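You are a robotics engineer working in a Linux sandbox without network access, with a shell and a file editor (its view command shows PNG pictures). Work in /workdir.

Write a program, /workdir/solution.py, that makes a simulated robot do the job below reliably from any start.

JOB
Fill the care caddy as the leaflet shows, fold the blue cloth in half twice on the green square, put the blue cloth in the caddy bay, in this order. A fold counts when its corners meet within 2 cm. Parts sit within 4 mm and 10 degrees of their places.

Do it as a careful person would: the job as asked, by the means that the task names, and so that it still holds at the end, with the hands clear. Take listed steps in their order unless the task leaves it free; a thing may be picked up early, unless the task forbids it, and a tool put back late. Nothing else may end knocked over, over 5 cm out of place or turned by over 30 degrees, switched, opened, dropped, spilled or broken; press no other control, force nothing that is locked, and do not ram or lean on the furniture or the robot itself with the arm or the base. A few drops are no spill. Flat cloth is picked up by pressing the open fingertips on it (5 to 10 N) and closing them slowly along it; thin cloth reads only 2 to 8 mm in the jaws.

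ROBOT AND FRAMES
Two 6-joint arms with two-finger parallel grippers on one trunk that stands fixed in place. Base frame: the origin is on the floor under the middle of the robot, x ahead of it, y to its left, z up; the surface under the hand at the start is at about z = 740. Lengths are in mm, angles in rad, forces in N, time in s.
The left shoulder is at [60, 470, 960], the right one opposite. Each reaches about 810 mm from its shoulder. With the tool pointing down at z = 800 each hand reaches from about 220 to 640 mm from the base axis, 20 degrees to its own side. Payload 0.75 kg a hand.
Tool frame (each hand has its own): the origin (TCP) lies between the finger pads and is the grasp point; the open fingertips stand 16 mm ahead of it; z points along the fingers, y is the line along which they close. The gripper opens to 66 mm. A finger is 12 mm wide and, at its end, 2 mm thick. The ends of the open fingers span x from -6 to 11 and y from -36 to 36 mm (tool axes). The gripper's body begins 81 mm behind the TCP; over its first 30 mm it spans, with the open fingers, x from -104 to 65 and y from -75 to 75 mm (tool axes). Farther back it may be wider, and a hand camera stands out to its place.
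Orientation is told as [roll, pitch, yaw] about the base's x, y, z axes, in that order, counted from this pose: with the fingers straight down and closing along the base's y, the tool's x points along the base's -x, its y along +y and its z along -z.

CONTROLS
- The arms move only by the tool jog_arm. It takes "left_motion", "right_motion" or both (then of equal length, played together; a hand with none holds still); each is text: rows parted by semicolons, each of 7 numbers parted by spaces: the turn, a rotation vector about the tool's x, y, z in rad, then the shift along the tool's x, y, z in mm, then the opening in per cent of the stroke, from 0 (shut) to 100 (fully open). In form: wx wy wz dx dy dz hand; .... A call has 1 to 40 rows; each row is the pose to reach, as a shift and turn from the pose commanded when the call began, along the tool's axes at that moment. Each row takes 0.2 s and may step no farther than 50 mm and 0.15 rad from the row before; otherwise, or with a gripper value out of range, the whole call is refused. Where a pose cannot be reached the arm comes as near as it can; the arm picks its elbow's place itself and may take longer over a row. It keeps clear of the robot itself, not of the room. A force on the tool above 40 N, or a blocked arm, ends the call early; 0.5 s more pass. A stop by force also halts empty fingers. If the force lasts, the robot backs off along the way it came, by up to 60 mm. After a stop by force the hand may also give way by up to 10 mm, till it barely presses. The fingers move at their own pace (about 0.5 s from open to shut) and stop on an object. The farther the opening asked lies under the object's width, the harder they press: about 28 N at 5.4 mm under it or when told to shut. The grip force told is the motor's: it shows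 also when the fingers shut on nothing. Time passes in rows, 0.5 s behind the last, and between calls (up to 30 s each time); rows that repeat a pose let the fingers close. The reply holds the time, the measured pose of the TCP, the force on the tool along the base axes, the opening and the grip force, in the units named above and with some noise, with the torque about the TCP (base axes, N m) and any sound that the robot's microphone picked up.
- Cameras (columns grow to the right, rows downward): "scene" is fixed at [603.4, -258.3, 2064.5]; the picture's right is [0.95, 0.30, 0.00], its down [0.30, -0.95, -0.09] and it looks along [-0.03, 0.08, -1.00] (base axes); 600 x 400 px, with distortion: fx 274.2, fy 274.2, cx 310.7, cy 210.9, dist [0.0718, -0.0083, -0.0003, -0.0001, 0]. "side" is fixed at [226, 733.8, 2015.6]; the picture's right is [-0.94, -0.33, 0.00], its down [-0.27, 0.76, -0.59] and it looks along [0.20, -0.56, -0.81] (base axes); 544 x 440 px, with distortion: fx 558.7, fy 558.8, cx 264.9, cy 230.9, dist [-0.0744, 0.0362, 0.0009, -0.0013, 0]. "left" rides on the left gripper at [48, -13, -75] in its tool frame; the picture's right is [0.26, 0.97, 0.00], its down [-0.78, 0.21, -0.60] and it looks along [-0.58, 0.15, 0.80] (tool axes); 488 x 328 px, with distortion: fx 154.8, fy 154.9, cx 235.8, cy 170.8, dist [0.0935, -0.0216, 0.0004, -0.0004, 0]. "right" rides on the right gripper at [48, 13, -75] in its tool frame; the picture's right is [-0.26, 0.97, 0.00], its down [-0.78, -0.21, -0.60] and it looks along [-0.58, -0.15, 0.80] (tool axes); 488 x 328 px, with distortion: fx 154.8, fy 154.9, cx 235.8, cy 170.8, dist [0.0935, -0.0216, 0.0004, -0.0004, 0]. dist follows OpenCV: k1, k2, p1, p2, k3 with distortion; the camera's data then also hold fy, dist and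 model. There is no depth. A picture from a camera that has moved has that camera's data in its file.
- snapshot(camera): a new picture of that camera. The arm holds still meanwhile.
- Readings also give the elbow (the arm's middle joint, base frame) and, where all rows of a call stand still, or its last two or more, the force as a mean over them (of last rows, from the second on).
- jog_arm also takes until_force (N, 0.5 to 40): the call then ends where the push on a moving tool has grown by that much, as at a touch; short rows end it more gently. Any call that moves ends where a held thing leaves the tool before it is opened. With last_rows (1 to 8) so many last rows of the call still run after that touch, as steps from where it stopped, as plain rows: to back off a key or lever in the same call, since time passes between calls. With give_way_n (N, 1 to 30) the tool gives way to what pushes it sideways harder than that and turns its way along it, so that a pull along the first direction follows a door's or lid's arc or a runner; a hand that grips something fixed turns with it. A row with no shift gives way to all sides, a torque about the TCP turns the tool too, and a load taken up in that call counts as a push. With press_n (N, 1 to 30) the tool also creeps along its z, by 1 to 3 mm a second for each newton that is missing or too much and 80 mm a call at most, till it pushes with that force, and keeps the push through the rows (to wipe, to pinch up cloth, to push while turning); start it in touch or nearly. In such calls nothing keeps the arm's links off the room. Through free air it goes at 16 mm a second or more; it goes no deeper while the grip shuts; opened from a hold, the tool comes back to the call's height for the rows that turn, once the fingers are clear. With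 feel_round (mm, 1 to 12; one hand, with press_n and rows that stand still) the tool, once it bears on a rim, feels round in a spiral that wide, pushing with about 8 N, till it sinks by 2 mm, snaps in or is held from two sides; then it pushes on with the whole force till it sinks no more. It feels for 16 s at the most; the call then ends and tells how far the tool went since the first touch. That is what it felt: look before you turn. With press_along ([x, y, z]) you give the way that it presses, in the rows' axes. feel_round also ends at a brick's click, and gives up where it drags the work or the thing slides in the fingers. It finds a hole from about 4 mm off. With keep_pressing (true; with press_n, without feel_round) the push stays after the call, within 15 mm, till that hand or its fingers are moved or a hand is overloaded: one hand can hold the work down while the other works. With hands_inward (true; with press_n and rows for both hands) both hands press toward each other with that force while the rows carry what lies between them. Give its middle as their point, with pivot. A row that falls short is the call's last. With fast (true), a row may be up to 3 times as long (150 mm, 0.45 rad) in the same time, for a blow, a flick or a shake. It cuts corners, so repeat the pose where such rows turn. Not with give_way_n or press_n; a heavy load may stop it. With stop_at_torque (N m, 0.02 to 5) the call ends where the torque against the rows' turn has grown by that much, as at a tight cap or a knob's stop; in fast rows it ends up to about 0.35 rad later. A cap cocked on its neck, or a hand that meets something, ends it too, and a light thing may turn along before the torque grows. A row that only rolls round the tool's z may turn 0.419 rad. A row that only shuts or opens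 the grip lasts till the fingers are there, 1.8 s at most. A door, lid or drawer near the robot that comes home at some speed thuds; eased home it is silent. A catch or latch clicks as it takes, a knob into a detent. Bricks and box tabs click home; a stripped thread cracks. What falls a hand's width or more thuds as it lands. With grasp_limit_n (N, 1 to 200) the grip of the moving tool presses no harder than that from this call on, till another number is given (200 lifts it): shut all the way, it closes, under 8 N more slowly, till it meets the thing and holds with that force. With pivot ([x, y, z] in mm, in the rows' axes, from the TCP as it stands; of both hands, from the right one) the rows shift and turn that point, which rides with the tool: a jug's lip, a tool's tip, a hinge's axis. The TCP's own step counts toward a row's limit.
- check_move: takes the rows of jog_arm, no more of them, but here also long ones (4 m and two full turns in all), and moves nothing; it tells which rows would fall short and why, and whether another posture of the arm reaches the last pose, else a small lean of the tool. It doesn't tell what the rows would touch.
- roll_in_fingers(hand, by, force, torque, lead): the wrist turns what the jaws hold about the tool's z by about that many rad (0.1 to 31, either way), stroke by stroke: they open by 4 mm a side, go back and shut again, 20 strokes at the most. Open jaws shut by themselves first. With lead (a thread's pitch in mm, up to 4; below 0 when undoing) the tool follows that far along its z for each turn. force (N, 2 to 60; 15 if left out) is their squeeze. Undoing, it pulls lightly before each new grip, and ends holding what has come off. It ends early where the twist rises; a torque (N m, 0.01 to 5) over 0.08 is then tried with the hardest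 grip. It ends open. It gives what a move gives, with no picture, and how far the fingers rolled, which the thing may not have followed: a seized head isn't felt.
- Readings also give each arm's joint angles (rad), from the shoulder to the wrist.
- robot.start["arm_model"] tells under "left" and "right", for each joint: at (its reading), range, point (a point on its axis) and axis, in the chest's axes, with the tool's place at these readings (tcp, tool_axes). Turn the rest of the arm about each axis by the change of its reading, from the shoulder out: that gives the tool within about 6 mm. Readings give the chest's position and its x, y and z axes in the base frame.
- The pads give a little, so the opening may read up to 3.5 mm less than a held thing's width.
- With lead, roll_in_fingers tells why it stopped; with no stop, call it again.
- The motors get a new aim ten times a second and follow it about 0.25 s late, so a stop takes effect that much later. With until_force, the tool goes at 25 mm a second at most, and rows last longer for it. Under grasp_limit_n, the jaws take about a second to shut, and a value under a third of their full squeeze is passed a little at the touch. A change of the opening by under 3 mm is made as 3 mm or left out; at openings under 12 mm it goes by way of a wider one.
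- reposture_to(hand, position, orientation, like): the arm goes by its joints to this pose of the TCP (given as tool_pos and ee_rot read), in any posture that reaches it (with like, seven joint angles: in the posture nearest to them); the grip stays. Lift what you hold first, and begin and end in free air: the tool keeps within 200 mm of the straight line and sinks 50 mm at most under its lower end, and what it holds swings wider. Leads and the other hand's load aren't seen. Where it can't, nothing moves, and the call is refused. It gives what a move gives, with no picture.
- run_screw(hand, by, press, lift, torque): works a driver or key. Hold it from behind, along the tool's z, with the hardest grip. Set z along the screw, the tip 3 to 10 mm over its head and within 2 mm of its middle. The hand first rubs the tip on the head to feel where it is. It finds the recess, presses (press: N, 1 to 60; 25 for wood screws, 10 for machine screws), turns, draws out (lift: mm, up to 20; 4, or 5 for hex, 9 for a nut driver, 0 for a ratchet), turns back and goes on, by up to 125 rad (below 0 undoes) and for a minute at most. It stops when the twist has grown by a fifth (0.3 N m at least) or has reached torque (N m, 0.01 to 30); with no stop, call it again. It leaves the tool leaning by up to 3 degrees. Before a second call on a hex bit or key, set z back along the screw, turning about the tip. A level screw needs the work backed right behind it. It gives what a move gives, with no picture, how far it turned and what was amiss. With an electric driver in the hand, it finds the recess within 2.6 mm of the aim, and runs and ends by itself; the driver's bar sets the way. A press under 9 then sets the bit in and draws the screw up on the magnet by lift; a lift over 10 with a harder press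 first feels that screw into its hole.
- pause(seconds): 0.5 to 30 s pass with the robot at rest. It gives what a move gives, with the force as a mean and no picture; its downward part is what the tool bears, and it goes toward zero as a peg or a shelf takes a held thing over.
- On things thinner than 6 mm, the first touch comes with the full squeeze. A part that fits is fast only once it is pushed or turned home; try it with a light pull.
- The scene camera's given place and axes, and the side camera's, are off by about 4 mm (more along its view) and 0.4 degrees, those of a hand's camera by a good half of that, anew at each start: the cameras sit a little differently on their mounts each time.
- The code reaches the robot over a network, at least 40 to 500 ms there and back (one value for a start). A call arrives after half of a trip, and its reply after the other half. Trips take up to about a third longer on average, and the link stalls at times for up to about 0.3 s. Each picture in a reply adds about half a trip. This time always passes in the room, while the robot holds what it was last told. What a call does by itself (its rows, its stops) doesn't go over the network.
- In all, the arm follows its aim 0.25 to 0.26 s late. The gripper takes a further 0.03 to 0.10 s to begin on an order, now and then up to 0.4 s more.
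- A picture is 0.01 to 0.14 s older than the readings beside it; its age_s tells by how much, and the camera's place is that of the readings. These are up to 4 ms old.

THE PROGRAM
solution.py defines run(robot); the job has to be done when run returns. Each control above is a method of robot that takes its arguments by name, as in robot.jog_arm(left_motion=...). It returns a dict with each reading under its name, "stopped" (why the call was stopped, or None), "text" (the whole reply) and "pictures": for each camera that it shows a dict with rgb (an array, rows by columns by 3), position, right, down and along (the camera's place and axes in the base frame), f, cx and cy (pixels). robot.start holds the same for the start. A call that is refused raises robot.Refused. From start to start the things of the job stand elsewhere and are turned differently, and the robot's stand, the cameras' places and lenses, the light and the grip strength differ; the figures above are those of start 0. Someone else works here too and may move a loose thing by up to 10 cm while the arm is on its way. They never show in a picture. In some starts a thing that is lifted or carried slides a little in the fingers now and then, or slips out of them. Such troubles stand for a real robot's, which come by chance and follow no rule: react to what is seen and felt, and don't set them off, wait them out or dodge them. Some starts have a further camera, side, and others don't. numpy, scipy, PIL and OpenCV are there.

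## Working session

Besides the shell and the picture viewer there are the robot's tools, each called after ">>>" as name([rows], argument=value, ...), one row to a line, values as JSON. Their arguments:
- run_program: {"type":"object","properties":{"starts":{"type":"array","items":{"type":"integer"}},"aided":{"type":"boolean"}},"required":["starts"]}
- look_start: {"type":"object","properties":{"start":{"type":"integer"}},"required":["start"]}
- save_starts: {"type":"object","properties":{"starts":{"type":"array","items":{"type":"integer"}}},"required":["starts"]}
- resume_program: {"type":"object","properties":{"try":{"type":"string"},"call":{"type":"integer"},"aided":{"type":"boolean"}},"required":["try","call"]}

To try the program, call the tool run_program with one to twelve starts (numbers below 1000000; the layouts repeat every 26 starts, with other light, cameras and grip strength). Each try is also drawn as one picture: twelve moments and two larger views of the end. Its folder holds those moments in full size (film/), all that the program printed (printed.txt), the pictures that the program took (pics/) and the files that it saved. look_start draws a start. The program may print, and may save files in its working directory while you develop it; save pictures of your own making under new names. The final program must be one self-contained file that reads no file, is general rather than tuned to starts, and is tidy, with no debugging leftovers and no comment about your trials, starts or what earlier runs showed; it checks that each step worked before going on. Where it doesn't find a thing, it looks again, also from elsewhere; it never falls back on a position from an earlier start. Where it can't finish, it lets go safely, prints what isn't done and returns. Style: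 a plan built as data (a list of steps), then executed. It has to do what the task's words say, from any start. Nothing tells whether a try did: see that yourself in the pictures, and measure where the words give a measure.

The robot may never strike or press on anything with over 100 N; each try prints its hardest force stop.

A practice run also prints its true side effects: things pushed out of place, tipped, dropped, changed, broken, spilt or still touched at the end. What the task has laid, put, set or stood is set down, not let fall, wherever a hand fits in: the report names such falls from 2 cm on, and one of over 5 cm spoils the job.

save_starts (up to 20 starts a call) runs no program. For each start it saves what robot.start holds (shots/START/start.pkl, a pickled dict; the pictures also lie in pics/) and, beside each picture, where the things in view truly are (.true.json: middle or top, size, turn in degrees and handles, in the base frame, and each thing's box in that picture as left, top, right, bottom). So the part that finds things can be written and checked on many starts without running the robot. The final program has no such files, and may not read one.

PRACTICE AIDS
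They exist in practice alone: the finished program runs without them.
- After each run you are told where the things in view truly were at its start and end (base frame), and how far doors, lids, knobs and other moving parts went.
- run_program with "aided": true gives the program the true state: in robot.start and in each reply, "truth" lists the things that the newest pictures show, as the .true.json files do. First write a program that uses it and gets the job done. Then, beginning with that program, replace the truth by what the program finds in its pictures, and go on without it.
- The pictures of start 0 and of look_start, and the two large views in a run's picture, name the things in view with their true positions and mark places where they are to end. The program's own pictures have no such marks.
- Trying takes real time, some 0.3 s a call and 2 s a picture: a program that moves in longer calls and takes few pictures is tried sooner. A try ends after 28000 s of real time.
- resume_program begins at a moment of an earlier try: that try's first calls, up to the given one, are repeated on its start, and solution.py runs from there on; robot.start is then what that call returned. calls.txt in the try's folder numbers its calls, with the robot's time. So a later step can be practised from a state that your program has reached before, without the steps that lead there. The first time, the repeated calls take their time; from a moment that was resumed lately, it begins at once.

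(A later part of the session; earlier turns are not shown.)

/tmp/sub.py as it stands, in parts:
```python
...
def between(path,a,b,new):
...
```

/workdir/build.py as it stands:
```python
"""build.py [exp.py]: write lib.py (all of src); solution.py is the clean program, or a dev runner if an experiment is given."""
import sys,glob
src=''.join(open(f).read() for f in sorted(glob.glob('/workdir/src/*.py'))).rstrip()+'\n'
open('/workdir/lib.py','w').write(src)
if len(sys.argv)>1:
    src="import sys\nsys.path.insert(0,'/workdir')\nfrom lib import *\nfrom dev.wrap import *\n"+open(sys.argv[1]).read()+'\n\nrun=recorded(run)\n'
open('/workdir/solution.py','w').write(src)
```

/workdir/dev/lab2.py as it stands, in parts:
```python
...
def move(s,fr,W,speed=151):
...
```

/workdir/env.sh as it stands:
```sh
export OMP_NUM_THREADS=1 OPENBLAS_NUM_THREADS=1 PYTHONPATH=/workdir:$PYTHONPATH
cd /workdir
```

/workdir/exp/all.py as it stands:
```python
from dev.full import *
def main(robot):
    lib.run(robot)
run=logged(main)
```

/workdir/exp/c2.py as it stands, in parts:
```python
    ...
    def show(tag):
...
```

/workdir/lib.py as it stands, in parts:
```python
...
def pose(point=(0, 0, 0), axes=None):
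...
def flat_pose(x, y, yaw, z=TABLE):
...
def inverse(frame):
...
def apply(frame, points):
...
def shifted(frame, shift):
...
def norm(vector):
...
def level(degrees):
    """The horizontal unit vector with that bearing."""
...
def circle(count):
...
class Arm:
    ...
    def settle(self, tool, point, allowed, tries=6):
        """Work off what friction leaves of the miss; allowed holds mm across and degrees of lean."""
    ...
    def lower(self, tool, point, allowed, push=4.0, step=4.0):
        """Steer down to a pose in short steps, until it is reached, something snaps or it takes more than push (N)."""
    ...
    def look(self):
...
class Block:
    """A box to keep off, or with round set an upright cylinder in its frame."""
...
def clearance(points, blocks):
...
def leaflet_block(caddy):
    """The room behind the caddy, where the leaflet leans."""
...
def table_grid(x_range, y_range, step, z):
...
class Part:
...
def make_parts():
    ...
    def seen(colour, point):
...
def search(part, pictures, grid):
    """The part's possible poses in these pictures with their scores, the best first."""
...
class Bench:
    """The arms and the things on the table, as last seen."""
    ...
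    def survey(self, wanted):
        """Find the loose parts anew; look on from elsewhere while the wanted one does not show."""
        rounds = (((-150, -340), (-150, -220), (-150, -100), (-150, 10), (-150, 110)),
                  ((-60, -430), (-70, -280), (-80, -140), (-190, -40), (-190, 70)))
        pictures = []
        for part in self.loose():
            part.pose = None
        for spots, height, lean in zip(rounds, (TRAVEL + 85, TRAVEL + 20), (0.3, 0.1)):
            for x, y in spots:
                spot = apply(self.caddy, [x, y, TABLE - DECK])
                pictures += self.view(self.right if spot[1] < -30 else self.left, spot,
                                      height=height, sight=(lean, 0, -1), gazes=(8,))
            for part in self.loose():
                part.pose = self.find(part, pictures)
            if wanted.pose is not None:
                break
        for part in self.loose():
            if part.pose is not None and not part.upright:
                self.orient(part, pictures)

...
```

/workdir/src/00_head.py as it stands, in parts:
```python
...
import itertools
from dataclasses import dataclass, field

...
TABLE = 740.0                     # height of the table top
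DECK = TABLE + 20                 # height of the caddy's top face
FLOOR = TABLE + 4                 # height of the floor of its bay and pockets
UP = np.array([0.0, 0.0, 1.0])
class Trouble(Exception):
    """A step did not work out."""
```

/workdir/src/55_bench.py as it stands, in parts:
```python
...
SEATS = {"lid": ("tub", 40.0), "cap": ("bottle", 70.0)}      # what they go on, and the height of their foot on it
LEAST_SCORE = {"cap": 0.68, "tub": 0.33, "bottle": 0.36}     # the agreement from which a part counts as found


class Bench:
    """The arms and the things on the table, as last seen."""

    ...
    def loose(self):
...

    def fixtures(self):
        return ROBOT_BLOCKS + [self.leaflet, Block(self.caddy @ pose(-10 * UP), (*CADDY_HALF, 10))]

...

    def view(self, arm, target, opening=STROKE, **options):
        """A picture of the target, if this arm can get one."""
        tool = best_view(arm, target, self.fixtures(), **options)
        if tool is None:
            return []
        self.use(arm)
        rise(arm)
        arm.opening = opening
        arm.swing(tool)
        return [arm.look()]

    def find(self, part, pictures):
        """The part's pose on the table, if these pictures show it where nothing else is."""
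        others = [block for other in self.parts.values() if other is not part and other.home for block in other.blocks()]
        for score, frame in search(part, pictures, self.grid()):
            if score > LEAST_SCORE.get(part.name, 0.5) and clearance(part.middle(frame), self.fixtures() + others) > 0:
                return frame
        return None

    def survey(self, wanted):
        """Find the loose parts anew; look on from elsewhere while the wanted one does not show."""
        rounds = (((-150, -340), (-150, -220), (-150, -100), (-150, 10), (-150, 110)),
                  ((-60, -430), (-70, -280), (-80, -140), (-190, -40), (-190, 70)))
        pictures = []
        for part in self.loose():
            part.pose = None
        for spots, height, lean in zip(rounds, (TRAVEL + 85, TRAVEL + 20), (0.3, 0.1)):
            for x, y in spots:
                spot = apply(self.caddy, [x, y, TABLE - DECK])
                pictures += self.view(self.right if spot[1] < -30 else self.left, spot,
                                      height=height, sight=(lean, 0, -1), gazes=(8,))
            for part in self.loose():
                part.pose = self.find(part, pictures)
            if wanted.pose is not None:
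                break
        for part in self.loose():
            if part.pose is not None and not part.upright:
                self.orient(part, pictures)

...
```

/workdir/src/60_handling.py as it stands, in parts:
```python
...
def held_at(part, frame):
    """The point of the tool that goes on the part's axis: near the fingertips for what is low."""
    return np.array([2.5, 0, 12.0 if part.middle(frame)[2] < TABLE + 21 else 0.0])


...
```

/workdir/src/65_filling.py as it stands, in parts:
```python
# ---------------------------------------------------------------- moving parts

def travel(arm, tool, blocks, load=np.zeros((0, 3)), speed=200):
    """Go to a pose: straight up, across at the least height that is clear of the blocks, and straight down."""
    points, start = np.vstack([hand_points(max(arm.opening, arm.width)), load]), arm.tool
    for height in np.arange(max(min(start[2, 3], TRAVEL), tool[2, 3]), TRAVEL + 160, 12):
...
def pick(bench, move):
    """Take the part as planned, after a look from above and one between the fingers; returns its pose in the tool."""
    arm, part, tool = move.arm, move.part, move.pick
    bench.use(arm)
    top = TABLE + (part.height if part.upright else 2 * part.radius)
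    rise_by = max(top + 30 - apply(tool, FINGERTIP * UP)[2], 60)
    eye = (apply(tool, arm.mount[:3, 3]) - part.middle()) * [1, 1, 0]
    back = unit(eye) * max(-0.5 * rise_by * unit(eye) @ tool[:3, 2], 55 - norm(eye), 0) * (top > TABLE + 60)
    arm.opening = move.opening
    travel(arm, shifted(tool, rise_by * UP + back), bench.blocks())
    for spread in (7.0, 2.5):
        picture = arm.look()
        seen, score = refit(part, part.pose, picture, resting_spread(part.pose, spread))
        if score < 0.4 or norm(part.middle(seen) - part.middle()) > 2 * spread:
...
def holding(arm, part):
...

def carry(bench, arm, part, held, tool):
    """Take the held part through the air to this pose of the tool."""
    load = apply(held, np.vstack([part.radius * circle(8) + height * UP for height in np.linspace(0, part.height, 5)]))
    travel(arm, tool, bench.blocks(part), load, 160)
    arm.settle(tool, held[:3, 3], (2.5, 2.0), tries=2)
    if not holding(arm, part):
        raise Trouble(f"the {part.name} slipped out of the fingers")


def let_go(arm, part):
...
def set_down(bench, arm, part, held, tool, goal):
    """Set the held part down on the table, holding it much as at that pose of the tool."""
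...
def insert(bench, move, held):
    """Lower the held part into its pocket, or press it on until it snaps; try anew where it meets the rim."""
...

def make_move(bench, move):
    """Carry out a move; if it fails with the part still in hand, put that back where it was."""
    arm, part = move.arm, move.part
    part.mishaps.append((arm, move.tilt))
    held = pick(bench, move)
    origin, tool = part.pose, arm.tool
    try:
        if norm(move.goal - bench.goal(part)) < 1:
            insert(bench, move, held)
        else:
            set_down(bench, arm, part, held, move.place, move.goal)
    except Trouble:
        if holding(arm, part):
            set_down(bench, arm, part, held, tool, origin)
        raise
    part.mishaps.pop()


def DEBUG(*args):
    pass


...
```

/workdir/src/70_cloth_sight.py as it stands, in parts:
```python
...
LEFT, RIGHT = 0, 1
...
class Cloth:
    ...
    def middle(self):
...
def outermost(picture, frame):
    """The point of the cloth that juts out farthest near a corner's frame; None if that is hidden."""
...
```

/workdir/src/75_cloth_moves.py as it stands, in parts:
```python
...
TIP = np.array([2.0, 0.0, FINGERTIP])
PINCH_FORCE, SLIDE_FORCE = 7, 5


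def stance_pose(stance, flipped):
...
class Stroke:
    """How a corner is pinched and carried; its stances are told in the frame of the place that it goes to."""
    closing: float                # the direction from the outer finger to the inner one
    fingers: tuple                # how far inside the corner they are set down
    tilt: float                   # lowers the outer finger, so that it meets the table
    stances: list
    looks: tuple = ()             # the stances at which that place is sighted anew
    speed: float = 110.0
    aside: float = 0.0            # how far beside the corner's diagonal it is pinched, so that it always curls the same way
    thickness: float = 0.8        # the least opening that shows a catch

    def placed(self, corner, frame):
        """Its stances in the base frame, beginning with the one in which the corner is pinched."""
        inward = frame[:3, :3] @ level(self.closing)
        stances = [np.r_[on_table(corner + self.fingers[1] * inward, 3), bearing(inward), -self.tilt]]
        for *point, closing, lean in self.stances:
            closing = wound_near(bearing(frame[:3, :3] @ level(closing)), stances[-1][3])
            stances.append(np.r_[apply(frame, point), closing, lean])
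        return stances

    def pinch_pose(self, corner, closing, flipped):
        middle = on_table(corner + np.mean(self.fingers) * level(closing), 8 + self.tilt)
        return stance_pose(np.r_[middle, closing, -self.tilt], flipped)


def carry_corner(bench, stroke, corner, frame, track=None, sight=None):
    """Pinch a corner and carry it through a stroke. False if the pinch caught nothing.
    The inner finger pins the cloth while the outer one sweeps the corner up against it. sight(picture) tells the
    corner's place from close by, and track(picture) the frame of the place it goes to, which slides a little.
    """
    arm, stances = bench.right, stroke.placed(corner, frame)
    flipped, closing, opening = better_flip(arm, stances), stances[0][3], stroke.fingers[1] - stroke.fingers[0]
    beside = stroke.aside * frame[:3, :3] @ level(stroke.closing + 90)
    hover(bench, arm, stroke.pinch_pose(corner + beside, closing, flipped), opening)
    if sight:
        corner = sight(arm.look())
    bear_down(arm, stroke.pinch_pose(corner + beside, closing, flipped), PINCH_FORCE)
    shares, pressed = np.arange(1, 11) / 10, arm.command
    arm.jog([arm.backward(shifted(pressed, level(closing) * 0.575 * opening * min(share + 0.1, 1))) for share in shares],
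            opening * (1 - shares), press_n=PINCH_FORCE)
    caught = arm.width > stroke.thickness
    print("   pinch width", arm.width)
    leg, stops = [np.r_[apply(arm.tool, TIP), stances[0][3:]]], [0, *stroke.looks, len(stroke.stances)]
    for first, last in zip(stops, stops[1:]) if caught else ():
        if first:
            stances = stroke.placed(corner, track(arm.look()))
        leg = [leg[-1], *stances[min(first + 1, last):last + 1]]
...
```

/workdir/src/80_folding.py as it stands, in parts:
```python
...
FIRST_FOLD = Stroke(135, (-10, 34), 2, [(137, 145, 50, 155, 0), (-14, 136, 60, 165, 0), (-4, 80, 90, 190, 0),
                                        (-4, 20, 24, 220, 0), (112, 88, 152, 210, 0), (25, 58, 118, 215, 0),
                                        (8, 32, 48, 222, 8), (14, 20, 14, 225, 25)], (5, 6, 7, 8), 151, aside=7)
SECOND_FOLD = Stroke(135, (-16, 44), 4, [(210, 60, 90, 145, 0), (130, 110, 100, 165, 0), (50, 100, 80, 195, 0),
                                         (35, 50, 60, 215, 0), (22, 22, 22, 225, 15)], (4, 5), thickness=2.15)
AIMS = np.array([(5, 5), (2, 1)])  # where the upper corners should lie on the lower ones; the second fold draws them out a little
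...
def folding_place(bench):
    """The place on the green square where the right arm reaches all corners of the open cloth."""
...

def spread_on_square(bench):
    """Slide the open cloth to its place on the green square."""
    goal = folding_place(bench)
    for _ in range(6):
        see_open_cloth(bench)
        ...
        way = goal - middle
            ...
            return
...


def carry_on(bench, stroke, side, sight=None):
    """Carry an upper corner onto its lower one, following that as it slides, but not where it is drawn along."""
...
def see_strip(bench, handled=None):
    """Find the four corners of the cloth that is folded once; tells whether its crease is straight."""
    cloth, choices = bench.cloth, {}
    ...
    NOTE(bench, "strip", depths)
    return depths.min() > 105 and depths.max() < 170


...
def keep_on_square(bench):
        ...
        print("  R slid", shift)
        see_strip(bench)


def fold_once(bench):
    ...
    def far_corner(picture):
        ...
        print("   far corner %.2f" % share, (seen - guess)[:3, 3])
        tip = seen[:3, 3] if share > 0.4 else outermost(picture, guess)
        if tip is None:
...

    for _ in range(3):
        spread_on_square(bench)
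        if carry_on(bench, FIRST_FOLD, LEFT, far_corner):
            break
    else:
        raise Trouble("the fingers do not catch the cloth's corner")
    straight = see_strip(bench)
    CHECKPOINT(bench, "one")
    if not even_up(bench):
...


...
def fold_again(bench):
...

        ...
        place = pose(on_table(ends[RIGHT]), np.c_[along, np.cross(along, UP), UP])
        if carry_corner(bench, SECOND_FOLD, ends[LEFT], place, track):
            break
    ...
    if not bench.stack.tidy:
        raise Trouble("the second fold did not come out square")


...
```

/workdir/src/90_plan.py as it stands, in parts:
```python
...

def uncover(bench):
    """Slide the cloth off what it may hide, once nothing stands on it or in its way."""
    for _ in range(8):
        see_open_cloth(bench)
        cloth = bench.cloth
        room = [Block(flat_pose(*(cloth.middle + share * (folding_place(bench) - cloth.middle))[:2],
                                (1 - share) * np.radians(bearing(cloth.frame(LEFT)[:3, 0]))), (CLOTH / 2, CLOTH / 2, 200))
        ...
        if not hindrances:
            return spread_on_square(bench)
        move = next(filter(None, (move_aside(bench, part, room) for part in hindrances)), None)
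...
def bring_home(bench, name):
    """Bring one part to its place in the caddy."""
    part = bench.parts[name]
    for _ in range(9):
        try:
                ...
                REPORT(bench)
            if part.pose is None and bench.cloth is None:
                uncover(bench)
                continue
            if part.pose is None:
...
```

```bash
cd /workdir; . ./env.sh; python - <<'E'
from dev.sub import *
p='src/55_bench.py'
between(p,'    def fixtures(self):','    def view(self','''    def fixtures(self, hollow=False):
        boxes = HOLLOW_CADDY if hollow else [((0, 0, -10), (*CADDY_HALF, 10))]
        return ROBOT_BLOCKS + [self.leaflet] + [Block(self.caddy @ pose(middle), half) for middle, half in boxes]

    def on_caddy(self, points):
        return np.all(np.abs(apply(inverse(self.caddy), points)[..., :2]) < CADDY_HALF, -1)

    def blocks(self, *without):
        """All that is to be kept off while these parts are handled."""
        return (self.fixtures(any(self.on_caddy(part.middle()) for part in without)) +
                [block for part in self.parts.values() if part.pose is not None and part not in without for block in part.blocks()])

    def grid(self, part):
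        """Where a loose part is looked for: on the table and, if it may have been dropped, on the caddy too."""
        x, y = self.caddy[:2, 3]
        grid = table_grid((x - 252, x + 130), (y - 640, y + 190), 3, TABLE)
        if part.mishaps:
            grid[self.on_caddy(grid), 2] = DECK
            grid[np.all(np.abs(apply(inverse(self.caddy), grid) - BAY_CENTRE)[..., :2] < BAY_HALF, -1), 2] = FLOOR
        return grid

''')
between(p,'    def find(self, part','        for part in self.loose():\n            if part.pose is not None and not part.upright','''    def find(self, part, pictures):
        """The part's pose with its score, if these pictures show it where nothing else is."""
        taken = self.fixtures(bool(part.mishaps)) + [block for other in self.parts.values() if other.home for block in other.blocks()]
        for score, frame in search(part, pictures, self.grid(part)):
            if score > LEAST_SCORE.get(part.name, 0.5) and clearance(part.middle(frame), taken) > 0:
                return frame
        return None

    def survey(self, wanted):
        """Find the loose parts anew; look on from elsewhere while the wanted one does not show."""
        rounds = ([(-150, -340), (-150, -220), (-150, -100), (-150, 10), (-150, 110)] + [(-20, 60), (-20, -60)] * bool(wanted.mishaps),
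                  [(-110, -540), (-60, -430), (-70, -280), (-80, -140), (-190, -40), (-190, 70)])
        pictures = []
        for part in self.loose():
            part.pose = None
        for spots, height, lean in zip(rounds, (TRAVEL + 85, TRAVEL + 20), (0.3, 0.1)):
            for x, y in spots:
                spot = apply(self.caddy, [x, y, TABLE - DECK])
                pictures += self.view(self.right if spot[1] < -30 and y < -80 else self.left, spot,
                                      height=height, sight=(lean, 0, -1), gazes=(8,))
            for part in self.loose():
                part.pose = self.find(part, pictures)
            if wanted.pose is not None:
                break
''')
sub(p,"The part's pose with its score, if","The part's pose, if")
sub(p,'''     # the agreement from which a part counts as found
''','''     # the agreement from which a part counts as found
# The caddy's floor, deck and walls as middle and half size; the first two leave room for fingertips to come down on them.
HOLLOW_CADDY = [((0, 0, -26), (95, 150, 5)), ((0, 92.5, -15), (95, 57.5, 10)), ((0, -147.5, -10), (95, 2.5, 10)),
                ((-92.5, -55, -10), (2.5, 95, 10)), ((92.5, -55, -10), (2.5, 95, 10))]
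''')
p='src/60_handling.py'
sub(p,"12.0 if part.middle(frame)[2] < TABLE + 21 else 0.0","12.0 if (part.grip if frame[2, 2] > 0.8 else part.radius) < 21 else 0.0")
p='src/65_filling.py'
sub(p,"    top = TABLE + (part.height if part.upright else 2 * part.radius)\n","    top = part.pose[2, 3] + (part.height if part.upright else part.radius)\n")
between(p,'def carry(bench','    arm.settle(tool, held[:3, 3], (2.5','''def load_points(part, held):
    return apply(held, np.vstack([part.radius * circle(8) + height * UP for height in np.linspace(0, part.height, 5)]))


def carry(bench, arm, part, held, tool):
    """Take the held part through the air to this pose of the tool."""
    travel(arm, tool, bench.blocks(part), load_points(part, held), CARRY_SPEED)
''')
sub(p,'''# ---------------------------------------------------------------- moving parts
''','''# ---------------------------------------------------------------- moving parts

CARRY_SPEED = 110

''')
between(p,'def make_move(','def DEBUG','''def put_back(bench, arm, part, held, tool):
    """Lower a part that is still in hand onto the spot where it was picked up; it may hang lower than it did."""
    slid = 0 if holding(arm, part) else part.height - part.grip
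    with contextlib.suppress(Trouble):
        if norm((arm.tool - tool)[:2, 3]) > 10:
            load = load_points(part, inverse(tool) @ shifted(tool @ held, -slid * UP))
            travel(arm, shifted(tool, (slid + 16) * UP), bench.blocks(part), load, CARRY_SPEED)
        arm.snapped = False
        arm.lower(shifted(tool, -5 * UP), held[:3, 3], (3.0, 2.0))
    let_go(arm, part)


def make_move(bench, move):
    """Carry out a move; if it fails with the part still in hand, put that back where it was."""
    arm, part = move.arm, move.part
    part.mishaps.append((arm, move.tilt))
    held = pick(bench, move)
    tool = arm.tool
    try:
        if norm(move.goal - bench.goal(part)) < 1:
            insert(bench, move, held)
        else:
            set_down(bench, arm, part, held, move.place, move.goal)
    except Trouble:
        if arm.opening == 0 and arm.width > 2:
            put_back(bench, arm, part, held, tool)
        raise
    part.mishaps.pop()


''')
p='src/80_folding.py'
sub(p,'''def spread_on_square(bench):
    """Slide the open cloth to its place on the green square."""
    goal = folding_place(bench)
''','''def spread_on_square(bench, goal):
    """Slide the open cloth to this place on the green square."""
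''')
between(p,'''        tip = seen[:3, 3] if share > 0.4''','    straight = see_strip(bench)','''        return seen[:3, 3] if share > 0.4 else outermost(picture, guess)

    for _ in range(4):
        spread_on_square(bench, folding_place(bench))
        if carry_on(bench, FIRST_FOLD, LEFT, far_corner):
            break
    else:
        raise Trouble("the fingers do not catch the cloth's corner")
''')
sub(p,"    straight = see_strip(bench)\n","    see_strip(bench)\n")
sub(p,'''    """Find the four corners of the cloth that is folded once; tells whether its crease is straight."""''','''    """Find the four corners of the cloth that is folded once."""''')
sub(p,"    return depths.min() > 105 and depths.max() < 170\n","")
sub(p,'''    for _ in range(3):
        cloth = bench.cloth
        ends''','''    for thickness in (TWO_LAYERS, TWO_LAYERS, TWO_LAYERS, ONE_LAYER):
        cloth = bench.cloth
        ends''')
sub(p,"if carry_corner(bench, SECOND_FOLD, ends[LEFT], place, track):","if carry_corner(bench, replace(SECOND_FOLD, thickness=thickness), ends[LEFT], place, track):")
sub(p,", (4, 5), thickness=2.15)",", (4, 5))")
sub(p,'''        raise Trouble("the second fold did not come out square")''','''        print("the second fold did not come out square")''')
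p='src/75_cloth_moves.py'
sub(p,"thickness: float = 0.8        #","thickness: float = ONE_LAYER  #")
sub(p,"PINCH_FORCE, SLIDE_FORCE = 7, 5\n","PINCH_FORCE, SLIDE_FORCE = 7, 5\nONE_LAYER, TWO_LAYERS = 0.8, 2.15                  # the least openings that pinched cloth shows\n")
sub(p,'''        corner = sight(arm.look())
''','''        corner = sight(arm.look())
    if corner is None:
        return False
''')
sub('src/00_head.py',"import dataclass, field","import dataclass, field, replace")
p='src/90_plan.py'
sub(p,'''def uncover(bench):
    """Slide the cloth off what it may hide, once nothing stands on it or in its way."""
''','''def uncover(bench, goal):
    """Slide the cloth off what it may hide, once nothing stands on it or in its way."""
''')
sub(p,"share * (folding_place(bench) - cloth.middle)","share * (goal - cloth.middle)")
sub(p,"return spread_on_square(bench)","return spread_on_square(bench, goal)")
sub(p,'''    part = bench.parts[name]
    for _ in range(9):''','''    part, retreats = bench.parts[name], [0, 120, 240]
    for _ in range(12):''')
sub(p,'''            if part.pose is None and bench.cloth is None:
                uncover(bench)
''','''            if part.pose is None and retreats and not part.mishaps:
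                uncover(bench, folding_place(bench) - retreats.pop(0) * level(90))
''')
E
grep -n "def park" -A22 src/*.py; grep -n "def rise" -A12 src/*.py; grep -n "def best_view" -A30 src/*.py; cat src/70_cloth_sight.py
```

```text
src/40_calibration.py:213:def park(arm):
src/40_calibration.py-214-    """Lift the hand and take it aside, out of the other's way."""
src/40_calibration.py-215-    rise(arm)
src/40_calibration.py-216-    heading = 0 if arm.name == "left" else -25
src/40_calibration.py-217-    arm.swing(tool_pose(arm.shoulder + 290 * level(heading) + [0, 0, 40], heading))
src/40_calibration.py-218-
src/40_calibration.py-219-
src/40_calibration.py-220-def rise(arm, height=TRAVEL):
src/40_calibration.py-221-    if arm.tool[2, 3] < height - 15:
src/40_calibration.py-222-        arm.lift(height)
src/40_calibration.py-223-
src/40_calibration.py-224-
src/40_calibration.py-225-def calibrate(robot, left, right):
src/40_calibration.py-226-    """Look at the caddy and the square from many sides until the arms' errors are known."""
src/40_calibration.py-227-    pictures = [Picture(data, {"left": left, "right": right}.get(name))
src/40_calibration.py-228-                for name, data in robot.start["pictures"].items()]
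src/40_calibration.py-229-    park(right)
src/40_calibration.py-230-    caddy = square = None
src/40_calibration.py-231-    for y in (200, 50, 350, -50, None):
src/40_calibration.py-232-        score, found = max(map(find_caddy, pictures), key=lambda result: result[0])
src/40_calibration.py-233-        caddy = found[0] if score > 0.08 else None
src/40_calibration.py-234-        square = find_square(pictures)
src/40_calibration.py-235-        if y is None or (caddy is not None and square is not None):
src/40_calibration.py:220:def rise(arm, height=TRAVEL):
src/40_calibration.py-221-    if arm.tool[2, 3] < height - 15:
src/40_calibration.py-222-        arm.lift(height)
src/40_calibration.py-223-
src/40_calibration.py-224-
src/40_calibration.py-225-def calibrate(robot, left, right):
src/40_calibration.py-226-    """Look at the caddy and the square from many sides until the arms' errors are known."""
src/40_calibration.py-227-    pictures = [Picture(data, {"left": left, "right": right}.get(name))
src/40_calibration.py-228-                for name, data in robot.start["pictures"].items()]
src/40_calibration.py-229-    park(right)
src/40_calibration.py-230-    caddy = square = None
src/40_calibration.py-231-    for y in (200, 50, 350, -50, None):
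src/40_calibration.py-232-        score, found = max(map(find_caddy, pictures), key=lambda result: result[0])
src/40_calibration.py:206:def best_view(arm, target, blocks, height=TRAVEL + 30, sight=(0.2, 0, -1), gazes=(15,)):
src/40_calibration.py-207-    """The view of the target that comes nearest to the wanted line of sight, if there is any."""
src/40_calibration.py-208-    options = [(np.degrees(np.arccos(min(has @ unit(sight), 1))) + 8 * abs(joints[3]) + 5 * abs(joints[5]), tool)
src/40_calibration.py-209-               for tool, joints, has in views(arm, target, blocks, range(-90, 91, 30), gazes, (height,))]
src/40_calibration.py-210-    return min(options, key=lambda option: option[0])[1] if options else None
src/40_calibration.py-211-
src/40_calibration.py-212-
src/40_calibration.py-213-def park(arm):
src/40_calibration.py-214-    """Lift the hand and take it aside, out of the other's way."""
src/40_calibration.py-215-    rise(arm)
src/40_calibration.py-216-    heading = 0 if arm.name == "left" else -25
src/40_calibration.py-217-    arm.swing(tool_pose(arm.shoulder + 290 * level(heading) + [0, 0, 40], heading))
src/40_calibration.py-218-
src/40_calibration.py-219-
src/40_calibration.py-220-def rise(arm, height=TRAVEL):
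src/40_calibration.py-221-    if arm.tool[2, 3] < height - 15:
src/40_calibration.py-222-        arm.lift(height)
src/40_calibration.py-223-
src/40_calibration.py-224-
src/40_calibration.py-225-def calibrate(robot, left, right):
src/40_calibration.py-226-    """Look at the caddy and the square from many sides until the arms' errors are known."""
src/40_calibration.py-227-    pictures = [Picture(data, {"left": left, "right": right}.get(name))
src/40_calibration.py-228-                for name, data in robot.start["pictures"].items()]
src/40_calibration.py-229-    park(right)
src/40_calibration.py-230-    caddy = square = None
src/40_calibration.py-231-    for y in (200, 50, 350, -50, None):
src/40_calibration.py-232-        score, found = max(map(find_caddy, pictures), key=lambda result: result[0])
src/40_calibration.py-233-        caddy = found[0] if score > 0.08 else None
src/40_calibration.py-234-        square = find_square(pictures)
src/40_calibration.py-235-        if y is None or (caddy is not None and square is not None):
src/40_calibration.py-236-            break
# ---------------------------------------------------------------- the cloth and how it is seen

CLOTH = 281.0                     # the side of the open cloth
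LEFT, RIGHT = 0, 1
ACROSS, INWARD = np.arange(-56, 57, 2.0), np.arange(-60, 110, 1.0)     # the map of a corner: its rows and columns
EDGE_STEPS = np.arange(-2, 9)     # by how many columns an edge may go inward from one row to the next


@dataclass
class Cloth:
    """Its near corners, which stay below, and its far ones, which are folded onto them; the left one comes first."""
    lower: np.ndarray
    upper: np.ndarray
    skew: float = -5.0            # by how much the crease's middle lies to the left of the lower corners' middle
    doubts: tuple = (3.0, 3.0)    # by how much the lower corners may be off
    tip: np.ndarray = None        # the outermost point at the two right corners

    @property
    def middle(self):
        return on_table(np.mean([self.lower, self.upper], (0, 1)))

    def frame(self, side):
        """The frame of a lower corner: x runs towards the crease, y towards the other side."""
        leftward = flat(self.lower[LEFT] - self.lower[RIGHT])
        return pose(on_table(self.lower[side]), np.c_[np.cross(leftward, UP), leftward * (1 if side == RIGHT else -1), UP])

    def gap(self, side):
        return apply(inverse(self.frame(side)), self.upper[side])[:2]


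def blueness(rgb):
    """About 0.11 for the cloth and not over 0 for the rest, in light and in shade."""
    red, green, blue = np.moveaxis(rgb, -1, 0)
    return np.minimum(blue - green, 2 * (green - red)) / (red + green + blue + 0.02)


def cloth_evidence(pictures, grid):
    """For each point, 1 where the cloth shows, -1 where something else does and 0 where it is out of sight."""
    votes = 0
    for picture in pictures:
        pixels = picture.pixels(grid)
        votes += np.where(blueness(picture.sample(picture.rgb, pixels)) > 0.045, 1, -1) * picture.shows(pixels)
    return np.sign(votes)


def largest_patch(mask):
    patches, _ = ndimage.label(ndimage.binary_opening(mask))
    return patches == 1 + np.argmax(np.bincount(patches.ravel(), minlength=2)[1:])


def cloth_points(pictures, around, reach, height):
    """The points of the largest patch of cloth near a place, taken to lie at this height over the table."""
    grid = table_grid(around[0] + reach * np.array([-1, 1]), around[1] + reach * np.array([-1, 1]), 2.0, TABLE + height)
    return grid[largest_patch(cloth_evidence(pictures, grid) > 0)]


def fit_corner(frame, pictures, length, doubt):
    """The frame of a corner near this one, with the cloth towards x and y, and the share of its edges that show there."""
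    places = np.arange(6, length, 4.0)[:, None]
    edges = Edges.join([Edges.of(places * along, along, -inward, "blue") for along, inward in (np.eye(3)[:2], np.eye(3)[1::-1])])
    return fit(lambda eye: edges, frame, pictures, (doubt, doubt, 0, 0, 0, 4), (10, 6, 4, 2.5, 1.5))


def outermost(picture, frame):
    """The point of the cloth that juts out farthest near a corner's frame; None if that is hidden."""
    inward = unit(frame[:3, 0] + frame[:3, 1])
    along, across = np.mgrid[-38:39, -52:53]
    grid = on_table(frame[:3, 3], 1.5) + along[..., None] * inward + across[..., None] * np.cross(UP, inward)
    seen = cloth_evidence([picture], grid)
    cloth = largest_patch(seen > 0)
    if cloth.sum() < 60:
        return None
    first = along[cloth].min()
    tip = cloth & (along < first + 5)
    if first < -34 or np.abs(across[tip]).max() > 50 or np.mean(seen[ndimage.binary_dilation(tip, iterations=3)] == 0) > 0.1:
        return None
    return grid[tip].mean(0) - inward * (along[tip].mean() - first + 2.5)


def open_cloth(pictures, grid):
    """The cloth that lies open in these pictures, and how much of it does."""
    square, score = best_square(cloth_evidence(pictures, grid), grid, CLOTH / 2)
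    if score < 0.45:
        return None, 0.0
    corners, shares = [], []
    for x, y in ((-1, 1), (-1, -1), (1, 1), (1, -1)):
        guess = square @ pose([x * CLOTH / 2, y * CLOTH / 2, 1], np.diag([-x, -y, 1.0]))
        seen, share = fit_corner(guess, pictures, 110, 6)
        corners.append((seen if share > 0.4 else guess)[:3, 3])
        shares.append(share)
    return Cloth(*np.reshape(corners, (2, 2, 3))), min(shares)


def corner_map(picture, corner, inward):
    """In each row of a corner's map, where the cloth begins; and for each cell, how plainly an edge shows on the cloth."""
    across = np.arange(ACROSS[0], ACROSS[-1] + 1)[:, None, None] * np.cross(UP, inward)
    pixels = picture.pixels(corner + across + INWARD[:, None] * inward)
    rgb = picture.sample(picture.rgb, pixels)
    cloth = ndimage.binary_opening((blueness(ndimage.gaussian_filter(rgb, (0.7, 0.7, 0))) > 0.04) & picture.shows(pixels))
    inner = ndimage.binary_erosion(cloth, iterations=2, border_value=1)
    if inner.sum() < 500:
        raise Trouble("the cloth's corner is not where it was")
    nearest = ndimage.distance_transform_edt(~inner, return_distances=False, return_indices=True)
    shade = np.log(rgb.sum(-1) + 0.05)[tuple(nearest)]
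    a, b, aa, ab, bb = (ndimage.gaussian_filter(shade, 1.1, order) for order in ((1, 0), (0, 1), (2, 0), (1, 1), (0, 2)))
    line = (aa + bb) / 2 + np.hypot((aa - bb) / 2, ab) + 0.2 * np.hypot(a, b)
    line = np.where(inner, np.clip(line / (np.median(line[inner]) + 0.004) - 1.6, -1, 1.5), -0.3)
    outline = np.where(cloth.any(1), INWARD[cloth.argmax(1)] - 2, INWARD[-1])
    return outline[::2], ndimage.maximum_filter1d(line, 2, 0)[::2]


def cheapest_edges(cost):
    """For each cell, the cost of the best edge from there to the first row, and a function that gives its columns."""
    total, steps = cost.copy(), np.zeros(cost.shape, int)
    reached = np.clip(np.arange(len(INWARD)) + EDGE_STEPS[:, None], 0, len(INWARD) - 1)
    for row in range(1, len(cost)):
        options = total[row - 1][reached] + (0.07 * np.abs(EDGE_STEPS - 2) ** 1.5 + 0.6 * (EDGE_STEPS < 0))[:, None]
        total[row] += options.min(0)
        steps[row] = np.take_along_axis(reached, options.argmin(0)[None], 0)[0]

    def columns(row, column):
        return columns(row - 1, steps[row, column]) + [column] if row else [column]
    return total, columns


def unlikely(misses):
    """The cost of misses, told in their usual size; now and then one is much greater."""
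    return 2.5 * np.log1p(np.square(misses) / 4)


def corner_choices(picture, frame, doubt):
    """Places for the lower of two corners near a frame, a few for the upper one, and the cost of each pair.

    The upper layer's edges follow the outline or a dark line; the lower layer has to account for the rest of the outline.
    """
    corner, inward = frame[:3, 3] + 2 * UP, unit(frame[:3, 0] + frame[:3, 1])
    axes = np.array([np.cross(UP, inward), inward])
    outline, line = corner_map(picture, corner, inward)
    depth = INWARD - outline[:, None]
    cost = np.where(depth < -1, 3.0, np.where(depth < 2.7, -0.25, -line)) * np.exp(-0.5 * (ACROSS / 45) ** 2)[:, None]
    (first, first_columns), (last, last_columns) = cheapest_edges(cost), cheapest_edges(cost[::-1])
    tips = first + last[::-1] - cost + 0.5 * (ACROSS[:, None] ** 2 + INWARD ** 2) / doubt ** 2

    places = np.reshape(np.meshgrid(*[np.arange(-24, 25, 1.5)] * 2), (2, -1)).T
    slants, run = np.arange(-15, 16, 3.0), ACROSS - places[:, 0, None, None]
    miss = (places[:, 1, None, None] + np.abs(run) * np.tan(np.radians(45 + slants))[:, None] - outline) / (1.2 + 0.036 * np.abs(run))
    misfit = np.array([run < 0, run >= 0]) * miss ** 2 / (1 + miss ** 2) * np.exp(-0.5 * (ACROSS / 21) ** 2)
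    protrusion, shortfall = 2.25 * np.sum(misfit * (miss < 0), -1) + 0.5 * (slants / 7) ** 2, 0.5 * misfit * (miss > 0)

    uppers, costs = [], []
    for row, column in sorted(np.argwhere(tips == ndimage.minimum_filter(tips, (7, 13))), key=lambda cell: tips[tuple(cell)])[:6]:
        edge = INWARD[first_columns(row, column) + last_columns(len(ACROSS) - 1 - row, column)[-2::-1]]
        uppers.append((ACROSS[row], INWARD[column] - 1.5))
        costs.append(tips[row, column] + np.min(protrusion + shortfall @ np.clip((edge - outline - 2) / 2, 0, 1), -1).sum(0))
    return corner + (places + (0, 1)) @ axes, corner + np.array(uppers) @ axes, np.array(costs)


def crease_of(points, frame):
    """How far the strip reaches along its right corner's x at seven places from left to right, and the y of its middle there."""
    local = apply(inverse(frame), points)
    places = np.linspace(CLOTH - 25, 25, 7)
    depths = np.array([local[np.abs(local[:, 1] - place) < 3, 0].max(initial=0) for place in places])
    band = local[np.abs(local[:, 0] - np.interp(-local[:, 1], -places, depths) + 20) < 6, 1]
    return depths, (band.min() + band.max()) / 2 if len(band) else CLOTH / 2


def folded_strip(cloth, choices, depths, middle):
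    """The cloth, folded once, that best agrees with the choices for its corners, with its crease and with what was expected."""
    back, sides = inverse(cloth.frame(RIGHT)), []
    for expected, doubt, (lowers, uppers, costs), depth in zip(apply(back, cloth.lower), cloth.doubts, choices, depths[[0, -1]]):
        x, y = (apply(back, lowers) - expected)[:, :2].T
        costs = costs + unlikely((2 * depth - x - expected[0] - apply(back, uppers)[:, :1] - 272) / 7)
        sides.append((x, y, costs.min(0) + 1.5 * unlikely(np.hypot(x, y) / doubt), costs.argmin(0)))
    (left_x, left_y, left_cost), (right_x, right_y, right_cost) = np.array(sides[LEFT][:3])[..., None], sides[RIGHT][:3]
    skew = middle - (norm(cloth.lower[LEFT] - cloth.lower[RIGHT]) + left_y + right_y) / 2 + 0.4 * (left_x - right_x)
    total = left_cost + right_cost + unlikely((skew - cloth.skew) / 4) + unlikely((left_y - right_y) / 4)
    best = np.unravel_index(total.argmin(), total.shape)
    return Cloth(np.array([choices[side][0][best[side]] for side in (LEFT, RIGHT)]),
                 np.array([choices[side][1][sides[side][3][best[side]]] for side in (LEFT, RIGHT)]), (skew[best] + cloth.skew) / 2)


@dataclass
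class Stack:
    """The cloth folded twice, by its outline: x of its frame runs from the loose corners to the folded one."""
    frame: np.ndarray
    sides: np.ndarray
    fullness: float
    folded_corner: np.ndarray

    @staticmethod
    def of(points, diagonal):
        """The stack that these points show, its diagonal having about that bearing."""
        if len(points) < 1000:
            raise Trouble("the folded cloth is not where it was")
        middle, sides, angle = cv2.minAreaRect(np.float32(points[:, :2]))
        frame = flat_pose(*middle, np.radians(wound_near(angle + 45, diagonal, 90)))
        along = apply(inverse(frame), points)[:, 0]
        tip = points[along > along.max() - 10].mean(0)
        tip += frame[:3, 0] * (along.max() - apply(inverse(frame), tip)[0])
        return Stack(frame, np.array(sides), 4 * len(points) / np.prod(sides), on_table(tip))

    @property
    def tidy(self):
        return self.sides.max() < 180 and self.sides.min() > 110 and self.fullness > 0.75
```

```bash
cd /workdir; . ./env.sh; python - <<'E'
from dev.sub import *
sub('src/55_bench.py',"self.right if spot[1] < -30 and y < -80 else self.left","self.right if spot[1] < -30 else self.left")
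E
python build.py exp/all.py; python -m pyflakes lib.py 2>/dev/null | head; python -c "
import lib,numpy as np
b=lib.Bench.__new__(lib.Bench); b.caddy=lib.flat_pose(512,105,0.02,lib.DECK); b.parts=lib.make_parts(); b.leaflet=lib.leaflet_block(b.caddy)
p=b.parts['tub']; p.mishaps=[1]; g=b.grid(p); print(g.shape,np.unique(g[...,2],return_counts=True)); p.pose=lib.pose([475,97,744]); print(len(b.blocks(p)),len(b.blocks()))"
```

```text
(128, 277, 3) (array([740., 744., 760.]), array([29123,  3600,  2733]))
9 6
```

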